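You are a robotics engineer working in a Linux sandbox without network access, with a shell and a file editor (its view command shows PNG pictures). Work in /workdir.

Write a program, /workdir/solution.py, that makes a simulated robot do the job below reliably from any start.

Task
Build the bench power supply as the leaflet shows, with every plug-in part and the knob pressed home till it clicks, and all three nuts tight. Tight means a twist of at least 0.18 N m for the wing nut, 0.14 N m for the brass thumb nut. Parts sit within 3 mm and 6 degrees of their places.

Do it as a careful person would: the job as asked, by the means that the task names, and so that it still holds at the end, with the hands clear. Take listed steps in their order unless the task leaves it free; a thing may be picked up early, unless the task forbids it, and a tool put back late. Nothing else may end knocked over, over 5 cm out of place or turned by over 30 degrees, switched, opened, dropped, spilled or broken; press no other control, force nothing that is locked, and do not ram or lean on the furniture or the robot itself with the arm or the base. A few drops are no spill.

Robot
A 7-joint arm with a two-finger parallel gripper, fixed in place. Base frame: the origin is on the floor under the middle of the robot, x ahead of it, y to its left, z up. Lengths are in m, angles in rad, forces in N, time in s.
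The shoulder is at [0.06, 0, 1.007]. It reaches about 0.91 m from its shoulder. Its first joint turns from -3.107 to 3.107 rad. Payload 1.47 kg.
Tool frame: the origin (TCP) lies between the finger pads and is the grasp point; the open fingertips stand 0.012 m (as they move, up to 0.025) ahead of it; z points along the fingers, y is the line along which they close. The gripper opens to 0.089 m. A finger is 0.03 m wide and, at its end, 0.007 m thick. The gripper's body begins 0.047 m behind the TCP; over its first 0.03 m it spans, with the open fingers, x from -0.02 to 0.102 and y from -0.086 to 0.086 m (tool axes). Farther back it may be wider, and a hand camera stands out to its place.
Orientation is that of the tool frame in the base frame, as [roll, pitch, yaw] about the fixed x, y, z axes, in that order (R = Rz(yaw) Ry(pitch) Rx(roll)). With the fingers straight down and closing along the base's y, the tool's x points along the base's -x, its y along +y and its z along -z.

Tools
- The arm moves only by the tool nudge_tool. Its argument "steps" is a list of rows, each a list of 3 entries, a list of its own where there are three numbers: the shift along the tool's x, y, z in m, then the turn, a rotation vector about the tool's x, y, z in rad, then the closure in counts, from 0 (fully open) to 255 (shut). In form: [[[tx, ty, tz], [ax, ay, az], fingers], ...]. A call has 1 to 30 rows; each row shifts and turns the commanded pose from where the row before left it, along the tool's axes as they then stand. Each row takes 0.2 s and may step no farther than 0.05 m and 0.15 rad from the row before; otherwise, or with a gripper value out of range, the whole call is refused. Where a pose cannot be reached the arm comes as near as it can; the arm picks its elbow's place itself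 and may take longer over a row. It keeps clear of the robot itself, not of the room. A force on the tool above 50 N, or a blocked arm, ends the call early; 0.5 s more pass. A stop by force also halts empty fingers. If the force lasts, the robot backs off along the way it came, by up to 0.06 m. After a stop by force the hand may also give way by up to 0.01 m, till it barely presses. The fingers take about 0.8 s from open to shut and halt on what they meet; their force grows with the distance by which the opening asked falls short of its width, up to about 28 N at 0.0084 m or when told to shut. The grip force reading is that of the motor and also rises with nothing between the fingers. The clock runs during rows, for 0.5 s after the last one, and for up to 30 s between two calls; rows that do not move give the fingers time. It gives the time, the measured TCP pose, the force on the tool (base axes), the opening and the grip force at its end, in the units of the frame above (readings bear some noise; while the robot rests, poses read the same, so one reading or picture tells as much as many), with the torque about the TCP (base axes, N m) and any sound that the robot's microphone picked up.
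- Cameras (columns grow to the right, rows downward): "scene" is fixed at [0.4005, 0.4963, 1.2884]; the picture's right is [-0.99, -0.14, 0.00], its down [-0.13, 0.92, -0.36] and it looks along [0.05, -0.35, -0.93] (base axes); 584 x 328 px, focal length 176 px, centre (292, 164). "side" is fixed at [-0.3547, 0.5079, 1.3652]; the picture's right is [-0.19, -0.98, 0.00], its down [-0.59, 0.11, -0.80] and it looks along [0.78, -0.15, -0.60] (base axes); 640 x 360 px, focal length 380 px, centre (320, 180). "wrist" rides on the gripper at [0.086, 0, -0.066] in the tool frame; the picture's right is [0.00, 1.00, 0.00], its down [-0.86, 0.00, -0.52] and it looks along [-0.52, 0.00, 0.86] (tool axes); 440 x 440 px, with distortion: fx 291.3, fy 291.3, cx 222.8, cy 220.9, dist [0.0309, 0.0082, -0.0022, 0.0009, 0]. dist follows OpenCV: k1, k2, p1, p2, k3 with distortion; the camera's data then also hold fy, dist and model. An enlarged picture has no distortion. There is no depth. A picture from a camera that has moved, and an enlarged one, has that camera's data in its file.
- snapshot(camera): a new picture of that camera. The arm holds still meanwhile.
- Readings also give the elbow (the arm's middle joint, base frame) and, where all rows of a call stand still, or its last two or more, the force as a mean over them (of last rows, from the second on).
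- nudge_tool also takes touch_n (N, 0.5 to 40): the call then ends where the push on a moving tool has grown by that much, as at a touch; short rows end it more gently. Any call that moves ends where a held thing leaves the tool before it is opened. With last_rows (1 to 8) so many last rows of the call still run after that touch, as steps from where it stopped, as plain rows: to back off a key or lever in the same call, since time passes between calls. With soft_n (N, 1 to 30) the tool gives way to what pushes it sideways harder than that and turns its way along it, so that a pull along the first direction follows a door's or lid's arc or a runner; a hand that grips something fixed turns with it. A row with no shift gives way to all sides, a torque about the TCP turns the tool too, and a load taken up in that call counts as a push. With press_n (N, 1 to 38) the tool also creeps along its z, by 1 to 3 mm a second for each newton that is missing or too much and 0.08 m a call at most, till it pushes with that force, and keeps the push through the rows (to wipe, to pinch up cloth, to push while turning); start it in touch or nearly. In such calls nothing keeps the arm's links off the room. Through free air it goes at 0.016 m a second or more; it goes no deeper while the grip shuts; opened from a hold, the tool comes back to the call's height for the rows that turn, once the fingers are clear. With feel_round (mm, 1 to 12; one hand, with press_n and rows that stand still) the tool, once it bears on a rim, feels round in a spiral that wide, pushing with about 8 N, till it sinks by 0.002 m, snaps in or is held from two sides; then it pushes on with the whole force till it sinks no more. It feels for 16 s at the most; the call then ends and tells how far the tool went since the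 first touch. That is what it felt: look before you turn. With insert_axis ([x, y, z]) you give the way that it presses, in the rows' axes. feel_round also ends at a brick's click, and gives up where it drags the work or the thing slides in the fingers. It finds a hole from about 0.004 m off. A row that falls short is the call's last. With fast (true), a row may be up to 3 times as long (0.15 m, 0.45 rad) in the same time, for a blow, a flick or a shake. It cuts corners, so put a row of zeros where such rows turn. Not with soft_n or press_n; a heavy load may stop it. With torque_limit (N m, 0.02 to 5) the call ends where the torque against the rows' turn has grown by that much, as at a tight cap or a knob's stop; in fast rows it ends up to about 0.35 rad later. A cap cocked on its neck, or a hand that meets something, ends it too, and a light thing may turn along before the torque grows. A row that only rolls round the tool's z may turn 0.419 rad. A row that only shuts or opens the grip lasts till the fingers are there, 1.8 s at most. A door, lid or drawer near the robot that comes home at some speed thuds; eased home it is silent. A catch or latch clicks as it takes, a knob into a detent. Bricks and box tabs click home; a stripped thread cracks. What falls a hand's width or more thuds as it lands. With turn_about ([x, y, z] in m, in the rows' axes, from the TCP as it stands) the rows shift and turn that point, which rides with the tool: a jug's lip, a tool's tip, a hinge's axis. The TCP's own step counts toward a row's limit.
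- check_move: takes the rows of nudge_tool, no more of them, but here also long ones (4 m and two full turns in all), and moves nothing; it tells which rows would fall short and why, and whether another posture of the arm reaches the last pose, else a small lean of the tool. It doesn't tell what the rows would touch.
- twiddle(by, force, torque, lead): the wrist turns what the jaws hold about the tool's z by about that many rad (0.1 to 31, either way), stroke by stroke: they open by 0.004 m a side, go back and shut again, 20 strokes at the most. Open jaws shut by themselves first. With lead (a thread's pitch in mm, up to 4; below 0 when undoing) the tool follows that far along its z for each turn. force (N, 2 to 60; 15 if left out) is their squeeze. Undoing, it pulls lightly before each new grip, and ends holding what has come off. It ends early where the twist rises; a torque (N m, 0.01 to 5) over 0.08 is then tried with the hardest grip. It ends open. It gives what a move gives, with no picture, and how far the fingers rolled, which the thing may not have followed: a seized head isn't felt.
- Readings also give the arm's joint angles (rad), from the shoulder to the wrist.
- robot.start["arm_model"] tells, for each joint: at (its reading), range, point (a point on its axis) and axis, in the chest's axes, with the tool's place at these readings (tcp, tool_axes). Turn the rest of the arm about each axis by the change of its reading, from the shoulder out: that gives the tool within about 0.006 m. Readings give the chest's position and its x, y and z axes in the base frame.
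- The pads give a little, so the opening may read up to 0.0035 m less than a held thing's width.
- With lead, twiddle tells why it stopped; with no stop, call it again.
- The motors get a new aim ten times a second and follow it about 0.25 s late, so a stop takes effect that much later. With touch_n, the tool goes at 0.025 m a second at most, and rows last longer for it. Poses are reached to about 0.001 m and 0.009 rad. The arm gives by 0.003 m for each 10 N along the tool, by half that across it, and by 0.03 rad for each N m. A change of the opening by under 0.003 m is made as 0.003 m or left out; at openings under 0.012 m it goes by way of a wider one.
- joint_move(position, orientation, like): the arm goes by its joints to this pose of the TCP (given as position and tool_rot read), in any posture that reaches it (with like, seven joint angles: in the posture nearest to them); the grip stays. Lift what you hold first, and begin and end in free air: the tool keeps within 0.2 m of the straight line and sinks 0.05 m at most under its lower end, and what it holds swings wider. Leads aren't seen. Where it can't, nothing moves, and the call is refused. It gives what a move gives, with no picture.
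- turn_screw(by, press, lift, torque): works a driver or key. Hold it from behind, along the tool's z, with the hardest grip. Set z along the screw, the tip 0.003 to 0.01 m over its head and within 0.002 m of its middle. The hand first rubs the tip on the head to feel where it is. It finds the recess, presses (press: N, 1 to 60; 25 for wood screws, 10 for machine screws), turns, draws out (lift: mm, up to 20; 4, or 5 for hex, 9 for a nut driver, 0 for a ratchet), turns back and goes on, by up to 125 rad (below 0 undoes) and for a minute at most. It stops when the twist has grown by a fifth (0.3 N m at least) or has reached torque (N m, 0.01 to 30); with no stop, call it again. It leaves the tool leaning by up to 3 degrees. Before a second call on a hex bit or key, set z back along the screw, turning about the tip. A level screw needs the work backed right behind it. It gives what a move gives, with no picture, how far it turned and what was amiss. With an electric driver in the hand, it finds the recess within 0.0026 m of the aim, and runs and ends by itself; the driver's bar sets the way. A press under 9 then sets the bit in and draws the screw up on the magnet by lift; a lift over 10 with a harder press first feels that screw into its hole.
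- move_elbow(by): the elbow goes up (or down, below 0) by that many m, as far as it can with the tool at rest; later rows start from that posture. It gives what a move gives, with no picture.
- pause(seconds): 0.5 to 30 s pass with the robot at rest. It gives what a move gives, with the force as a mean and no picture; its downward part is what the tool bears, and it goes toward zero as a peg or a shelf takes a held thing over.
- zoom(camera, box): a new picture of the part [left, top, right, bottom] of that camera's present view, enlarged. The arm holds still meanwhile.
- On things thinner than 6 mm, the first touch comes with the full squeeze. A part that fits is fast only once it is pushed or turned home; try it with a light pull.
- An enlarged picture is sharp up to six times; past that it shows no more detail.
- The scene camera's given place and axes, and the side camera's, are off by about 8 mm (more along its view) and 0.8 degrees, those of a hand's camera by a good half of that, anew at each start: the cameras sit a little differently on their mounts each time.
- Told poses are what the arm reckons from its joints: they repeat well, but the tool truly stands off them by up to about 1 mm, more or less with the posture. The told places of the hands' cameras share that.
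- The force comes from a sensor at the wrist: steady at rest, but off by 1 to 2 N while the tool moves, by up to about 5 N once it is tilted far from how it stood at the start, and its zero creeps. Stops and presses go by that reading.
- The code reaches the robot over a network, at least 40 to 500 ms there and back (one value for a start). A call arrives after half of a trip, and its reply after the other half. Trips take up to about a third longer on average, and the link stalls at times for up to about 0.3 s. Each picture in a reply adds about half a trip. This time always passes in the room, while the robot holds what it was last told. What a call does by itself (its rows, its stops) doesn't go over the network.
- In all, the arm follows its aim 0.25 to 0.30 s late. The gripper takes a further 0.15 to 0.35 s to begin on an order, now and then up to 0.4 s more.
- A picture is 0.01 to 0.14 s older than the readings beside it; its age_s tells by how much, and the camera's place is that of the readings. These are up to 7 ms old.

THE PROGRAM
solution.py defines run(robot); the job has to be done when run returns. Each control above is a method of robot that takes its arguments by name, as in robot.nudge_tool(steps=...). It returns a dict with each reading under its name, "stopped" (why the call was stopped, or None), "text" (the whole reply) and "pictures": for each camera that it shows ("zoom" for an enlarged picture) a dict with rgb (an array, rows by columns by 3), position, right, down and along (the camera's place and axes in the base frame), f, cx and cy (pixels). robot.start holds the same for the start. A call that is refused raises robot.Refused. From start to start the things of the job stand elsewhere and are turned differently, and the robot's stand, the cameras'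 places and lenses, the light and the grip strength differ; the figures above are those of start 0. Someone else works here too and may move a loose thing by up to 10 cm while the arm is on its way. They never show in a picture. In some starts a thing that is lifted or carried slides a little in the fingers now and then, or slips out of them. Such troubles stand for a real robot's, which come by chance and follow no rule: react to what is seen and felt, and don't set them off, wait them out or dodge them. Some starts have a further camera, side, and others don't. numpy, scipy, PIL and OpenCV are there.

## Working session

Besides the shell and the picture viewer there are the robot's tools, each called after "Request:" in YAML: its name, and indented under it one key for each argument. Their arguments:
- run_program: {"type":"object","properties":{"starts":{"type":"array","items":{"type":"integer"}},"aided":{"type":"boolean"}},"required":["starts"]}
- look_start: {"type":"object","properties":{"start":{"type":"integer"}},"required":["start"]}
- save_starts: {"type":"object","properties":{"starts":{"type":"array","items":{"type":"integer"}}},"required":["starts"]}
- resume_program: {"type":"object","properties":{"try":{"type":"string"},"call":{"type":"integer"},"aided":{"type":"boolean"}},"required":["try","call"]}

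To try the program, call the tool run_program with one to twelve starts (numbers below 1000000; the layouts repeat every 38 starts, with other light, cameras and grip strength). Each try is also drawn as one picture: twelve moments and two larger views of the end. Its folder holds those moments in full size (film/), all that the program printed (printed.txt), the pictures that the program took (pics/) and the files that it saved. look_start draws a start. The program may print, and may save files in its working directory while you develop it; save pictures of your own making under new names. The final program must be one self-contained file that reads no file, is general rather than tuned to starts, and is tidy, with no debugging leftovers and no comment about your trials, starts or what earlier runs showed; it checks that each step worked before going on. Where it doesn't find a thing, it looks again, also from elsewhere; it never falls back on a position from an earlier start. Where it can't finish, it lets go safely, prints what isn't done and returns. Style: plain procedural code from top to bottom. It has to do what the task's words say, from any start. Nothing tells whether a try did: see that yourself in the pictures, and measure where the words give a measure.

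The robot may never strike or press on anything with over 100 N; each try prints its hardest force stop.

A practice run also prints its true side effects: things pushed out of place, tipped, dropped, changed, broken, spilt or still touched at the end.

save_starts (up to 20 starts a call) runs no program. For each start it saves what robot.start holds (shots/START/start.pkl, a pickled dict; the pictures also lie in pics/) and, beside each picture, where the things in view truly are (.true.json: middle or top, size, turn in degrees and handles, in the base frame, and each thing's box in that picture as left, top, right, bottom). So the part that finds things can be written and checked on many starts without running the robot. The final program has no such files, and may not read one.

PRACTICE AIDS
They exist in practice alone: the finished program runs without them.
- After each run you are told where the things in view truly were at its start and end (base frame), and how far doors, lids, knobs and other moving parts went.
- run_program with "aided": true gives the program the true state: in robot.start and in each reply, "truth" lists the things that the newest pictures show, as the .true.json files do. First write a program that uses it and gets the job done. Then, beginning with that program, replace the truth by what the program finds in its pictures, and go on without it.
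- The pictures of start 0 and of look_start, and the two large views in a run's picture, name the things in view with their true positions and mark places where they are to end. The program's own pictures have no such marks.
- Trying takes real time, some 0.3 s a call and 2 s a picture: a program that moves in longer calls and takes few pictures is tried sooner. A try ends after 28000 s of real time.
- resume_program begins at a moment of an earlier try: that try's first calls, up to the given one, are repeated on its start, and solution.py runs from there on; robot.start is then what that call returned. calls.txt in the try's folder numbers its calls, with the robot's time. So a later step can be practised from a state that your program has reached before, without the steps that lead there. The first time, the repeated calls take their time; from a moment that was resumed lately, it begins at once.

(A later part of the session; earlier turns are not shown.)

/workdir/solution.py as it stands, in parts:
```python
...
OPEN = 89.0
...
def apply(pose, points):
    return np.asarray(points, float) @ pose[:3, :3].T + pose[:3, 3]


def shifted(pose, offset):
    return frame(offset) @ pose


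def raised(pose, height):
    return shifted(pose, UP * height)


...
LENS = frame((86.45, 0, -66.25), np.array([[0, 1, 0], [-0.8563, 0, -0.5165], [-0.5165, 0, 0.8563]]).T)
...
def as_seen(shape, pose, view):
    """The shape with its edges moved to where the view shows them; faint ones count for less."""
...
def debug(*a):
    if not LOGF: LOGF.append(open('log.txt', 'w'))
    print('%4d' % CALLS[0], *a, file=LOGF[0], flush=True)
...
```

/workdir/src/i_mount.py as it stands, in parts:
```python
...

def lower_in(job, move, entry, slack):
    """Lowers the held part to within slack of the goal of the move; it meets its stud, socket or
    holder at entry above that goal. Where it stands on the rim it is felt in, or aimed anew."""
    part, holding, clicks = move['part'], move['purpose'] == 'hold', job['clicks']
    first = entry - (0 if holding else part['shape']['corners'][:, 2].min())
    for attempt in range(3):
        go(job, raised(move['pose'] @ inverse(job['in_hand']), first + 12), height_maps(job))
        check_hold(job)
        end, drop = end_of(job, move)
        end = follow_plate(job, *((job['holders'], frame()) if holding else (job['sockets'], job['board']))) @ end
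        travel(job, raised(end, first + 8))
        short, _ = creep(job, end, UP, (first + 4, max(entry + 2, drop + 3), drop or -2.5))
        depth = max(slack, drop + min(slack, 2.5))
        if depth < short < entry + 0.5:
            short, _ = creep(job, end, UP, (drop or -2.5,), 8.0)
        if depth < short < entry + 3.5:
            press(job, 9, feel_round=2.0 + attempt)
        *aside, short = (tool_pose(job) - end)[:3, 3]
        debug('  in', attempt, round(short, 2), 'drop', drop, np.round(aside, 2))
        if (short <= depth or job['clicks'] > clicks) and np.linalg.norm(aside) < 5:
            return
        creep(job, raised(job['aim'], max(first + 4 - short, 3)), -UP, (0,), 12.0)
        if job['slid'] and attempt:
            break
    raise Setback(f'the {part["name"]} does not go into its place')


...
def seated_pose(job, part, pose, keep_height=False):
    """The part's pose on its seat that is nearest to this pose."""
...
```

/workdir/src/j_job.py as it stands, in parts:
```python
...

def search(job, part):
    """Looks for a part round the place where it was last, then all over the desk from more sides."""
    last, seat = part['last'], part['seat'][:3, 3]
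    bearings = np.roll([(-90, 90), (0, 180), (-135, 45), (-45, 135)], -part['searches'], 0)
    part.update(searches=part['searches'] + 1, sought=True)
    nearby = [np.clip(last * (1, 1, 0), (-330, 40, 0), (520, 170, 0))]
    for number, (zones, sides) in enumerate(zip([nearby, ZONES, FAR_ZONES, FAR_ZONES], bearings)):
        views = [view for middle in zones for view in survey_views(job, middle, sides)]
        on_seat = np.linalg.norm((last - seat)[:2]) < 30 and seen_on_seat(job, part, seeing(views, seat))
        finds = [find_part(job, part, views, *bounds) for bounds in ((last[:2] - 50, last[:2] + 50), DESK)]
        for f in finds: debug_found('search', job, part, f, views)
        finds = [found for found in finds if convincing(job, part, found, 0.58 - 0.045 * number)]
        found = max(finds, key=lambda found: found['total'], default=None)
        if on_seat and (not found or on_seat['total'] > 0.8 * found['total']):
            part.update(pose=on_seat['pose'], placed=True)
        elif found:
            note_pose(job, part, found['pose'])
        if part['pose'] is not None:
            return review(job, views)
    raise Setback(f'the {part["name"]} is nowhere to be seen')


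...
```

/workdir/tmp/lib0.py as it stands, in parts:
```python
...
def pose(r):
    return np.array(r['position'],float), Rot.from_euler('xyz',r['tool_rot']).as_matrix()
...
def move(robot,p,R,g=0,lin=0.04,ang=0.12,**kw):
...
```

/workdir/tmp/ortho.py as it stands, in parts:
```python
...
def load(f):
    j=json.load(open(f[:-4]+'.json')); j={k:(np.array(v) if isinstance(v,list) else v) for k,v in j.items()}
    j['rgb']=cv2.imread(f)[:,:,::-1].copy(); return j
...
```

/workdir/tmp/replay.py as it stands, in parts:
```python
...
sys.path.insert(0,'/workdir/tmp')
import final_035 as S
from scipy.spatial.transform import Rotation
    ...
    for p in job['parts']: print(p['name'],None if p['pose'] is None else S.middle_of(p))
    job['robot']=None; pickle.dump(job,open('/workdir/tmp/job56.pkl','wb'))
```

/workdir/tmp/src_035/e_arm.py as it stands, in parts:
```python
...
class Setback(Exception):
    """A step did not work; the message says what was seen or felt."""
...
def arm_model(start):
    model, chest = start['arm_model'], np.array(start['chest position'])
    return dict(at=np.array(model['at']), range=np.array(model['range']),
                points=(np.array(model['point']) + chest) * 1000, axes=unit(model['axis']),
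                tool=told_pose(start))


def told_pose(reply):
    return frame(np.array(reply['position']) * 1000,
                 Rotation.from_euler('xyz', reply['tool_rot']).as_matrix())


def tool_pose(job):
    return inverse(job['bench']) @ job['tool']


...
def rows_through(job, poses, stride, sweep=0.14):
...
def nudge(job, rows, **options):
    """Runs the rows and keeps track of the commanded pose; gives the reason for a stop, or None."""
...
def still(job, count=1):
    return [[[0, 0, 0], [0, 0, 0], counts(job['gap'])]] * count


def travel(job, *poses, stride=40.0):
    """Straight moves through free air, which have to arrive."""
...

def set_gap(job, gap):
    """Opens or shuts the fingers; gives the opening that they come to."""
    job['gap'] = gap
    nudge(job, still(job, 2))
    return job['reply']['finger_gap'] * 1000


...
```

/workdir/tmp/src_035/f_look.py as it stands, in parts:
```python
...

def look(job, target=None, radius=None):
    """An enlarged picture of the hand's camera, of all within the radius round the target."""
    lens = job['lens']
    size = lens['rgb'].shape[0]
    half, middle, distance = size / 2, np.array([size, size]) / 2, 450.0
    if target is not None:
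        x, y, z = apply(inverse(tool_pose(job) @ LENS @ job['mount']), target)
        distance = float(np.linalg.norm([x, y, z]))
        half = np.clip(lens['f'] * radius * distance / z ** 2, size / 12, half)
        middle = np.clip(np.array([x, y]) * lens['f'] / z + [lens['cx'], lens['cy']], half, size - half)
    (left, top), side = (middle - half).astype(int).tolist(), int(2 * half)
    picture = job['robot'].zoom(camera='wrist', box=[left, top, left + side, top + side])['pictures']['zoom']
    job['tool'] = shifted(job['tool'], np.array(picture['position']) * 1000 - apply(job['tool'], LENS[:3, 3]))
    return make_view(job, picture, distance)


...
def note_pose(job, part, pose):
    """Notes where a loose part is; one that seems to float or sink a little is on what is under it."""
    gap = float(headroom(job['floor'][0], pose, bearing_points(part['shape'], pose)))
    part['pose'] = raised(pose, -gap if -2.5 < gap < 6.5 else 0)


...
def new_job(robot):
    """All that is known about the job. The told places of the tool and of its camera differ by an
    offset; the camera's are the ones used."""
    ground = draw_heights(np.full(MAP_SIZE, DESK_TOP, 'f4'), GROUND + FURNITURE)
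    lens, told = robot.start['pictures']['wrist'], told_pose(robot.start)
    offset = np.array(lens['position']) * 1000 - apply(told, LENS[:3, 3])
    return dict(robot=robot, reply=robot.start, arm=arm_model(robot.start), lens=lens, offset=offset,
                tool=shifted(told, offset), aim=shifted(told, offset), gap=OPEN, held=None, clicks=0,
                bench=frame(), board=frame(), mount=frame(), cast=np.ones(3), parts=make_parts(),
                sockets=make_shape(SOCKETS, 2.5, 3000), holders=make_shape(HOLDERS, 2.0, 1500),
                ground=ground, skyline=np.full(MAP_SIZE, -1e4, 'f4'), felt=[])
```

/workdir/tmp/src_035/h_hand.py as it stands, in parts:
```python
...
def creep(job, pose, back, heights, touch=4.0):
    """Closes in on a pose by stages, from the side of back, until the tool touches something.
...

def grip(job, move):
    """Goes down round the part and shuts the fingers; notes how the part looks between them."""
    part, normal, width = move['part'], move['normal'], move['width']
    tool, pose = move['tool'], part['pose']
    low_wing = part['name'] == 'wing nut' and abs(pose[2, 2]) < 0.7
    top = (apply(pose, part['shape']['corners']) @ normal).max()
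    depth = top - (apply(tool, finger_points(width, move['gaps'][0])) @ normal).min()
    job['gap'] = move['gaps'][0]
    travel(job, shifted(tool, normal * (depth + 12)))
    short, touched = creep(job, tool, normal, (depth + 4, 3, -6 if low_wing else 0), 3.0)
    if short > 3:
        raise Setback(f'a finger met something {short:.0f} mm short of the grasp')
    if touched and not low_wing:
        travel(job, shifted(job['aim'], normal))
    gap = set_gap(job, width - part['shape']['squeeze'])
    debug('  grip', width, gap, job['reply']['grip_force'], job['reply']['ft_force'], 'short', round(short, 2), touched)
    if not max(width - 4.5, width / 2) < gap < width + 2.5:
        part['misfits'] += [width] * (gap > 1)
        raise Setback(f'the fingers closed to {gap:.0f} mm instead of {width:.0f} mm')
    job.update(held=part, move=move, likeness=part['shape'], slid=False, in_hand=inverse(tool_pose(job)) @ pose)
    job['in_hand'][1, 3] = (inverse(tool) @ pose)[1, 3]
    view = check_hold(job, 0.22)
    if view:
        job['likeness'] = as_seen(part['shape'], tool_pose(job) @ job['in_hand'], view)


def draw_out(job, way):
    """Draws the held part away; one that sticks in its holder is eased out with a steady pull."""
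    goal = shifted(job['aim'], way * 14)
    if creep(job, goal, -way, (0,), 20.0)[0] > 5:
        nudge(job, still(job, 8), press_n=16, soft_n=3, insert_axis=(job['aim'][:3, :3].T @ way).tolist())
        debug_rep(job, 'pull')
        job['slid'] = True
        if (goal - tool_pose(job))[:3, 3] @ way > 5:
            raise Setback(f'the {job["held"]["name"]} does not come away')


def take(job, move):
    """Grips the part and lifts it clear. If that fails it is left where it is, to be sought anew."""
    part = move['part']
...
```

```bash
cd /workdir && python - <<'EOF'
import re
def sub(path, old, new):
    s=open(path).read(); assert s.count(old)==1,(path,old,s.count(old)); open(path,'w').write(s.replace(old,new))

# 1
sub('src/f_look.py','''def look(job, target=None, radius=None):''','''def place_tool(job, picture):
    """Brings the tool's place into line with its camera's. The told places of the two differ by an
    offset in the base frame and by one that rides with the tool; each picture helps to tell them apart."""
    told, eye = told_pose(job['reply']), np.array(picture['position']) * 1000
    job['sightings'].append(np.c_[np.eye(3), told[:3, :3], eye - apply(told, LENS[:3, 3])])
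    rows = np.vstack([*job['sightings'], 0.3 * np.eye(7)[3:6]])
    offset, riding = np.split(np.linalg.lstsq(rows[:, :6], rows[:, 6], rcond=None)[0], 2)
    job['aim'] = shifted(job['aim'], (offset - job['offset']) @ job['bench'][:3, :3])
    job.update(offset=offset, tool=shifted(told, eye - apply(told, LENS[:3, 3] + riding)))


def look(job, target=None, radius=None):''')
sub('src/f_look.py','''    job['tool'] = shifted(job['tool'], np.array(picture['position']) * 1000 - apply(job['tool'], LENS[:3, 3]))
''','''    place_tool(job, picture)
''')
sub('src/f_look.py','''    """All that is known about the job. The told places of the tool and of its camera differ by an
    offset; the camera's are the ones used."""
''','''    """All that is known about the job."""
''')
sub('src/f_look.py','''    offset = np.array(lens['position']) * 1000 - apply(told, LENS[:3, 3])
    return dict(robot=robot, reply=robot.start, arm=arm_model(robot.start), lens=lens, offset=offset,
                tool=shifted(told, offset), aim=shifted(told, offset), gap=OPEN, held=None, clicks=0,
''','''    return dict(robot=robot, reply=robot.start, arm=arm_model(robot.start), lens=lens, sightings=[],
                offset=np.zeros(3), tool=told, aim=told, gap=OPEN, held=None, clicks=0,
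''')

# 2
sub('src/i_mount.py','''def lower_in(job, move, entry, slack):''','''def resists_pull(job, idle):
    """Whether the held part stays put under a light pull, as a nut does that has caught its thread."""
    start = job['aim']
    nudge(job, rows_through(job, [raised(start, 3)], 1.0) + still(job, 2))
    pull = load(job) - idle
    debug('  pull', round(pull, 2))
    nudge(job, rows_through(job, [start], 1.0))
    return pull > 2.8


def lower_in(job, move, entry, slack):''')
sub('src/i_mount.py','''        travel(job, raised(end, first + 8))
        short, _''','''        travel(job, raised(end, first + 8))
        idle = load(job)
        short, _''')
sub('src/i_mount.py','''            return
        creep(job, raised(job['aim'], max(first + 4 - short, 3))''','''            return
        if part['fixing'] == 'screw' and not holding and resists_pull(job, idle):
            return
        creep(job, raised(job['aim'], max(first + 4 - short, 3))''')
sub('src/e_arm.py','''def set_gap(job, gap):''','''def load(job):
    """The downward force on the tool, but for the drift of its zero."""
    return -job['reply']['ft_force'][2]


def set_gap(job, gap):''')

# 3
sub('src/h_hand.py','''    """Goes down round the part and shuts the fingers; notes how the part looks between them."""
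''','''    """Goes down round the part and shuts the fingers; notes how the part looks between them.
    Gives the load that was read with the hand empty."""
''')
sub('src/h_hand.py','''    travel(job, shifted(tool, normal * (depth + 12)))
''','''    travel(job, shifted(tool, normal * (depth + 12)))
    idle = load(job)
''')
sub('src/h_hand.py','''        job['likeness'] = as_seen(part['shape'], tool_pose(job) @ job['in_hand'], view)
''','''        job['likeness'] = as_seen(part['shape'], tool_pose(job) @ job['in_hand'], view)
    return idle
''')
sub('src/h_hand.py','''def draw_out(job, way):
    """Draws the held part away; one that sticks in its holder is eased out with a steady pull."""
    goal = shifted(job['aim'], way * 14)
''','''def draw_out(job, way, idle):
    """Draws the held part away; one that sticks in its holder is eased out with a steady pull."""
    start, goal = job['aim'], shifted(job['aim'], way * 14)
''')
sub('src/h_hand.py','''            raise Setback(f'the {job["held"]["name"]} does not come away')
''','''            raise Setback(f'the {job["held"]["name"]} does not come away')
    if load(job) - idle > 7:
        travel(job, start, stride=2.0)
        raise Setback(f'something heavy comes along with the {job["held"]["name"]}')
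''')
sub('src/h_hand.py','''        grip(job, move)
        draw_out(job, move['normal'])
''','''        idle = grip(job, move)
        draw_out(job, move['normal'], idle)
''')

# 4
sub('src/j_job.py','''def search(job, part):''','''def on_its_stud(part, pose):
    """Whether the part is a nut and stands upright on its stud in this pose, however high."""
    return part['fixing'] == 'screw' and pose[2, 2] > 0.9 and np.linalg.norm((pose - part['seat'])[:2, 3]) < 6


def search(job, part):''')
sub('src/j_job.py','''        elif found:
            note_pose(job, part, found['pose'])
        if part''','''        elif found and on_its_stud(part, found['pose']):
            part.update(pose=seated_pose(job, part, found['pose'], True), placed=True)
        elif found:
            note_pose(job, part, found['pose'])
        if part''')
EOF
python final.py; grep -n "load\b" solution.py | head -20; grep -n "def shifted" -A6 solution.py; grep -n "'offset'" solution.py; cat src/g_plan.py
```

```text
2374 lines; longest 119 ; over 120: 0
1143:def load(job):
1224:    """Up, across and down to a pose. A load is carried low if it can be. Where the arm finds no
1893:    Gives the load that was read with the hand empty."""
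1901:    idle = load(job)
1927:    if load(job) - idle > 7:
2038:    """Pushes down and eases off again. Under load the arm skids outward; it is aimed against that."""
2049:    pull = load(job) - idle
2065:        idle = load(job)
50:def shifted(pose, offset):
51-    return frame(offset) @ pose
52-
53-
54-def raised(pose, height):
55-    return shifted(pose, UP * height)
56-
1093:    job.update(reply=reply, tool=shifted(told_pose(reply), job['offset']))
1157:    told = shifted(job['bench'] @ pose, -job['offset'])
1264:    job['aim'] = shifted(job['aim'], (offset - job['offset']) @ job['bench'][:3, :3])


# ---------------------------------------------------------------- choosing a move
# A move is one grasp that takes a part from where it is to a goal; risks add up, 0.1 is small.

STRAIGHT, SLIGHT, STEEP = (0,), (-28, -14, 14, 28), (-60, -52, -45, -37, -30, 30, 37, 45, 52, 60)
SLACKS, SLACK_RISKS = np.array([3.5, 1.8, 0.9]), np.array([0.0, 0.06, 0.4])
STRAINS = np.array([0.2, 0.25, 0.15, 0.3])
HOVER = 95.0
DOWN = turn((0, 1, 0), 180)


def spun(shape, pose):
    """The poses, turned about the part's axis, that are as good as this one."""
    step = 15 if shape['spins'] else 360 // shape['symmetry']
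    return [pose @ frame(axes=turn(UP, angle)) for angle in range(0, 360, step)]


def rest_of(part, roll=0):
    """The axis of the part that points up, and the like poses of the part that have it so. A round
    part that lies on its side may be thought of as rolled a little."""
    shape, pose = part['shape'], part['pose']
    flip = frame(shape['middle'], turn((0, 1, 0), 180)) @ frame(-shape['middle'])
    if shape['reversible'] and pose[2, 2] < 0:
        pose = pose @ flip
    if shape['spins'] and abs(pose[2, 2]) < 0.7:
        pose = pose @ frame(axes=turn(UP, roll - np.degrees(np.arctan2(pose[2, 0], pose[2, 1]))))
    side = np.abs(pose[2, :3]).argmax()
    up = np.eye(3)[side] * np.sign(pose[2, side])
    if side == 2:
        return up, spun(shape, pose) if shape['symmetry'] == 0 else [pose]
    return up, [pose, pose @ flip] if shape['reversible'] else [pose]


def grasps(shape, up, leans):
    """For each orientation of the hand: the width, tool poses in the part's frame, their risks."""
    for number, (axis, width, low, high, breadth, *at) in enumerate(shape['grips']):
        closing = np.eye(3)['xyz'.index(axis)]
        centre = np.r_[at or (0, 0), (low + high) / 2]
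        extent = np.array([breadth, breadth, (high - low) / 2]) * (1 - closing)
        face = lattice(*[np.linspace(-e, e, 25)[1::2] if e else [0] for e in extent])
        size = 2 * np.linalg.norm(extent)
        for lean in leans if abs(closing @ up) < 0.5 else ():
            ahead = turn(closing, lean) @ -up
            for side in (closing,) if abs(up[2]) and not shape['symmetry'] else (closing, -closing):
                axes = np.array([np.cross(side, ahead), side, ahead]).T
                local, reach = face @ axes, np.abs(ahead) @ extent
                tips = lattice(np.arange(-18, 19, 3), [0], np.arange(-reach, reach + 4, 1 + reach / 20))
                inset = np.minimum(14.5 - np.abs(local[:, 0] - tips[:, :1]), tips[:, 2:] - 1 - local[:, 2])
                hold = size * np.clip(inset / 1.5, 0, 1).mean(1) ** (1 / np.count_nonzero(extent))
                slipping = np.exp(-hold / min(4.5, size / 4))
                risks = slipping + 0.01 * min(number ** 3, 10) + (2e-4 if lean in STEEP else 1e-3) * tips[:, 0] ** 2
                places = tips - UP * tip_depth(width)
                body = (shape['edges'][:, :3] - centre) @ axes
                wide = body[np.abs(body[:, 1]) > width / 2 + 1.5]
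                clear = ((np.abs(wide[:, 0] - tips[:, :1]) > 15) | (wide[:, 2] > tips[:, 2:] - 0.5)).all(1)
                clear &= body[:, 2].min() - places[:, 2] > -42
                for x, _, z in (np.reshape(shape['prongs'].get(width, ()), (-1, 3)) - centre) @ axes:
                    clear &= (np.abs(x - tips[:, 0]) < 14.5) & (z < tips[:, 2] + 1)
                good = clear & (risks < 0.4) & (np.abs(slipping - np.roll(slipping, 1)) > 5e-4)
                if good.any():
                    yield width, np.array([frame(centre + axes @ p, axes) for p in places[good]]), risks[good]


def crowding(maps, poses, width, slack):
    """The risk, at each tool pose, that the hand meets something."""
    fingers, shape, poses = finger_points(width, width + 2 * slack), poses.shape[:-2], poses.reshape(-1, 4, 4)
    room = headroom(maps[MARGINS[0]], poses, fingers[fingers[:, 2] > fingers[:, 2].max() - 0.1][::3])
    room[room > 0] = headroom(maps[9.0], poses[room > 0], BODY_POINTS) - 5
    room[room > 0] = headroom(maps[MARGINS[0]], poses[room > 0], fingers)
    free = room > 0
    if free.any():
        room[free] = np.max([np.minimum(m, 2 * headroom(maps[m], poses[free], fingers)) for m in MARGINS], 0)
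    return np.where(room > 0.5, np.exp(-np.abs(room) / 0.8), np.inf).reshape(shape)


def strain(job, tool, known):
    """The risk that the arm does not get to the pose from above: with its elbow folded, or with
    its wrist nearly straight or turned far round. Known keeps the answers."""
    key = (*np.round(tool[:3, :3].ravel() * 20), *np.round(tool[:3, 3] / 15))
    if key not in known:
        postures = [posture(job, raised(tool, height), fold=3.1) for height in (0, 18, 50, HOVER)]
        known[key] = np.inf
        if all(angles is not None for angles in postures):
            most, least = np.abs(postures).max(0), np.abs(postures).min(0)
            known[key] = np.maximum([most[2] - 0.5, most[3] - 2.6, most[4] - 1.5, 0.45 - least[5]], 0) @ STRAINS
    return known[key]


def moves_to(job, part, maps, goals, leans, roll=0):
    """The moves to any of the goals (pose, risk, drop and purpose of each), reach aside."""
    shape, (up, starts) = part['shape'], rest_of(part, roll)
    ends = np.array([raised(goal['pose'], goal['drop']) for goal in goals])
    normal = starts[0][:3, :3] @ up
    way_in = [frame(normal * (h + shape['dig'])) for h in ((0, 7, 15, 25) if normal[2] < 0.995 else (0,))]
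    hand, options = tool_pose(job)[:3, :3], []
    for width, tools, risks in grasps(shape, up, leans):
        usable = np.flatnonzero(ends[:, 2, :3] @ tools[0][:3, 2] < -0.47)
        if len(usable) == 0:
            continue
        taking = np.array(starts)[:, None] @ tools
        first = np.array([np.max([crowding(maps, way @ taking, width, slack) for way in way_in], 0) + risk
                          for slack, risk in zip(SLACKS, SLACK_RISKS)])
        open_to = np.flatnonzero(np.isfinite(first).any((0, 1)))
        if len(open_to):
            leaving = ends[usable, None] @ tools[open_to]
            last = np.array([crowding(maps, leaving, width, slack) + risk
                             for slack, risk in zip(SLACKS, SLACK_RISKS[:2])])
            blind = headroom(maps[MARGINS[0]], taking[:, None, open_to], SIGHT_POINTS) < 0
            total = first.min(0)[:, None, open_to] + last.min(0) + risks[open_to] + 0.1 * blind
            for i, j in np.argwhere(np.isfinite(total).any(2)):
                k, goal = total[i, j].argmin(), goals[usable[j]]
                tool = taking[i, open_to[k]]
                turning = sum(3 - np.trace(tool[:3, :3].T @ other) for other in (hand, hand, leaving[j, k, :3, :3]))
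                tried = sum(np.sum(pose[:3, :3] * axes) > 2.85
                            for axes in part['failed'] for pose in (tool, leaving[j, k]))
                options.append(dict(
                    goal, part=part, width=width, normal=normal, tool=tool, end=leaving[j, k],
                    pose=goal['pose'] @ inverse(starts[i]) @ part['pose'],
                    risk=total[i, j, k] + goal['risk'] + 0.002 * turning + 0.06 * (leans != STRAIGHT)
                    + 0.005 * abs(roll) + 0.05 * tried ** 1.5 + 0.1 * part['misfits'].count(width),
                    gaps=width + 2 * SLACKS[[first[:, i, open_to[k]].argmin(), last[:, j, k].argmin()]]))
    return options


def free_spots(job, part, maps, count=4):
    """Places on the bare plate, clear of other things and handy for the arm, with their room."""
    heights = maps[MARGINS[0]]
    room = np.minimum(cv2.distanceTransform((heights < 0.5).astype('u1'), cv2.DIST_L2, 5),
                      2 * cv2.distanceTransform((heights > -0.5).astype('u1'), cv2.DIST_L2, 5))
    places = lattice(np.arange(-390, 390, 6), np.arange(-40, 260, 6), [0])
    room = height_at(room, places)
    reach = np.linalg.norm((places - shoulder(job))[:, :2], axis=1)
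    worth = (np.minimum(room, 55) - 0.03 * np.linalg.norm(places - middle_of(part), axis=1)
             - 0.2 * np.maximum(np.abs(reach - 500) - 130, 0))
    spots = []
    for _ in range(count):
        best = worth.argmax()
        spots.append((places[best], room[best]))
        worth[np.linalg.norm(places - places[best], axis=1) < 70] = -np.inf
    return spots


def resting_goals(job, part, maps, rests, purpose, risk):
    """Goals on the bare plate, with the part turned by one of the rests."""
    shape, goals = part['shape'], []
    for rest in rests:
        points = (shape['corners'] - shape['middle']) @ rest.T
        radius, height = np.linalg.norm(points[:, :2], axis=1).max(), np.ptp(points[:, 2])
        drops = (0.0, 3.0, 5.5) if height < 0.9 * 2 * radius else (0.0,)
        for place, room in free_spots(job, part, maps):
            outward = np.degrees(np.arctan2(*(place - shoulder(job))[1::-1]))
            goals += [dict(pose=frame(place - UP * points[:, 2].min(), turn(UP, outward + yaw) @ rest)
                           @ frame(-shape['middle']), drop=drop, purpose=purpose, name=(*place, yaw),
                           risk=risk + 0.01 * drop + np.exp((radius + 4 - room) / 5))
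                      for yaw in range(0, 360, 45) for drop in drops if room > radius + 4]
    return goals


def holder_goals(part, maps):
    """Goals in the part's holders, where these are free."""
    shape = part['shape']
    return [dict(pose=pose, drop=drop, purpose='hold', risk=0.12 + 0.012 * drop)
            for x, y in shape['holders'] for pose in spun(shape, frame((x, y, 8))) for drop in (0.0, 2.0)
            if headroom(maps[3.0], pose, shape['body']) > -0.5]


def onward_goals(job, part, maps):
    """Goals that bring the part nearer to being mounted, each lot with the hand's leans for it."""
    shape, up = part['shape'], rest_of(part)[0]
    drops, lift = ((0.0,), part['entry']) if part['fixing'] == 'screw' else ((0.0, 2.0, 4.0), 0)
    seats = [dict(pose=raised(pose, lift), drop=drop, purpose='mount', risk=0.012 * drop + 0.1 * (up[2] < 0.5))
             for pose in spun(shape, job['board'] @ part['seat']) for drop in drops]
    if up[2] > 0.5:
        return [(seats, STRAIGHT), (seats if part['fixing'] != 'screw' else [], SLIGHT)]
    if up[2] < -0.5:
        return [(resting_goals(job, part, maps, resting_turns(shape)[2:4], 'turn', 0.0), STEEP)]
    if shape['holders']:
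        return [(seats + holder_goals(part, maps), STEEP)]
    return [(resting_goals(job, part, maps, [np.eye(3)], 'turn', 0.0), STEEP)]


def least_risky(job, part, maps, lots):
    """The best move to the goals; each lot is tried only if those before it gave no good one."""
    best, known = dict(risk=np.inf), {}
    for goals, leans, *roll in lots:
        if goals and best['risk'] > (0.4 if leans == STEEP or roll else 0.17):
            for move in sorted(moves_to(job, part, maps, goals, leans, *roll), key=lambda m: m['risk']):
                for key in ('tool', 'end'):
                    if move['risk'] < best['risk'] - 0.01:
                        move['risk'] += strain(job, move[key], known)
                best = move if move['risk'] < best['risk'] - 0.01 else best
    return best


def onward_move(job, part, maps):
    return least_risky(job, part, maps, onward_goals(job, part, maps))


def shifting_move(job, part, maps, tried=()):
    """The best move that puts the part on a free spot with the same side up."""
    up = rest_of(part)[0]
    goals = resting_goals(job, part, maps, [swing(up + 1e-9, UP)], 'shift', 0.1 + 0.1 * part['shifts'])
    goals = [goal for goal in goals if goal['name'] not in tried]
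    rolls = (-10, 10, -18, 18) if part['shape']['symmetry'] == 0 and up[2] == 0 else ()
    return least_risky(job, part, maps, [(goals, leans) for leans in (STRAIGHT, SLIGHT, STEEP)]
                       + [(goals, leans, roll) for leans in (STRAIGHT, SLIGHT) for roll in rolls])


def dragging_move(job, part, maps):
    """A move that drags the part by its top, with the shut fingertips, to where it has more room."""
    points = apply(part['pose'], part['shape']['hull'])
    heights, foot = maps[MARGINS[0]], height_at(job['ground'], middle_of(part))
    room = cv2.distanceTransform((np.abs(heights - foot) < 0.5).astype('u1'), cv2.DIST_L2, 5)
    top = points[points[:, 2] > points[:, 2].max() - 1].mean(0) + UP * tip_depth(0)
    ways = [np.linspace(0, turn(UP, angle) @ (20, 0, 0), 6) for angle in range(0, 360, 20)]
    gains = [np.minimum(height_at(room, points + way[-1]), 20).mean()
             - np.minimum(height_at(room, points), 20).mean() for way in ways]
    for i in np.argsort(gains)[::-1]:
        clear = headroom(heights, [frame(shift) for shift in ways[i][1:]], points).min() > -1.5
        for yaw in range(0, 360, 30) if clear and gains[i] > 2 else ():
            tools = np.array([frame(top + shift, turn(UP, yaw) @ DOWN) for shift in ways[i]])
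            if crowding(maps, raised(tools, -1.0), 0.0, 0.5).max() < 0.5 and strain(job, tools[0], {}) < 1:
                return dict(part=part, purpose='drag', risk=0.8, tool=tools[0], end=tools[-1], normal=UP, width=0.0,
                            gaps=(0.0, 0.0), drop=0.0, pose=shifted(part['pose'], ways[i][-1]))
    return dict(risk=np.inf)


def own_move(job, part):
    """The best move of the part itself: onward, or else to a spot from where it can go onward."""
    maps = height_maps(job, part)
    best, tried = onward_move(job, part, maps), []
    while best['risk'] > 0.4 and len(tried) < 6:
        move = shifting_move(job, part, maps, tried)
        if move['risk'] >= best['risk']:
            break
        tried.append(move['name'])
        after = onward_move(job, dict(part, pose=move['pose']), maps)['risk']
        best = min(best, dict(move, risk=move['risk'] + max(after - 0.2, 0)), key=lambda m: m['risk'])
    return best


def choose_move(job, part):
    """The next move for a part: its own, else one of a neighbour that clears its way, else a drag."""
    best = own_move(job, part)
    neighbours = sorted((p for p in others(job, part) if p['pose'] is not None and not p['placed']),
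                        key=lambda p: np.linalg.norm(middle_of(p) - middle_of(part)) - p['shape']['radius'])
    for other in neighbours[:3]:
        move = shifting_move(job, other, height_maps(job, other)) if best['risk'] > 0.55 else best
        if move['risk'] < best['risk']:
            trial = dict(job, parts=[dict(p, pose=move['pose']) if p is other else p for p in job['parts']])
            best = min(best, dict(move, risk=move['risk'] + own_move(trial, part)['risk']), key=lambda m: m['risk'])
    if best['risk'] > 0.8:
        best = min(best, dragging_move(job, part, height_maps(job, part)), key=lambda m: m['risk'])
    if not np.isfinite(best['risk']):
        lose(part, middle_of(part))
        raise Setback('there is no room to take hold of it')
    return best
```

```bash
cd /workdir && cp solution.py tmp/final_038.py && rm -rf tmp/src_038 && cp -r src tmp/src_038 && sed -e 's/final_035/final_038/' -e 's#job56.pkl#job56b.pkl#' tmp/replay.py > tmp/replay2.py && time python tmp/replay2.py
```

```text
2
8
32 /workdir/runs/035_start56/pics/057_zoom.png
[[ -0.     1.    -0.   339.7 ]
 [ -1.    -0.    -0.    80.33]
 [ -0.     0.     1.   751.6 ]
 [  0.     0.     0.     1.  ]] [[ 1.    0.   -0.    0.43]
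 [-0.    1.    0.   -0.19]
 [ 0.   -0.    1.    0.  ]
 [ 0.    0.    0.    1.  ]] [[ 1.   -0.    0.    3.74]
 [ 0.    1.    0.    7.31]
 [-0.   -0.    1.   -1.57]
 [ 0.    0.    0.    1.  ]] [ 7.16 -2.44 -3.33]
rubber pad [-338.9   210.21   11.35]
transformer [-339.    120.14   14.05]
clamp disc [-339.05   30.16   13.05]
wing nut [-195.53  213.87    6.87]
capacitor [387.47  30.31  12.44]
capacitor [318.31 -58.78   7.8 ]
rectifier [-259.4   101.49   14.  ]
terminal block [325.27  -2.86   6.5 ]
regulator card [345.07 130.1   31.1 ]
orange relay [262.84 124.14  10.5 ]
white relay [302.2   99.67  10.5 ]
purple relay [218.14 143.32  10.5 ]
yellow fuse [-93.43  45.66   5.1 ]
red fuse [-270.55  157.1     5.1 ]
spacer [246.05 183.1   17.55]
spacer [156.82 108.13  17.55]
meter panel [ 0.35 -0.11 18.65]
thumb nut [189.53 -29.91   6.55]
thumb nut [384.88 135.84   6.55]
knob [-282.12   50.06    8.53]
real	0m33.828s
user	0m36.353s
sys	0m0.679s
```

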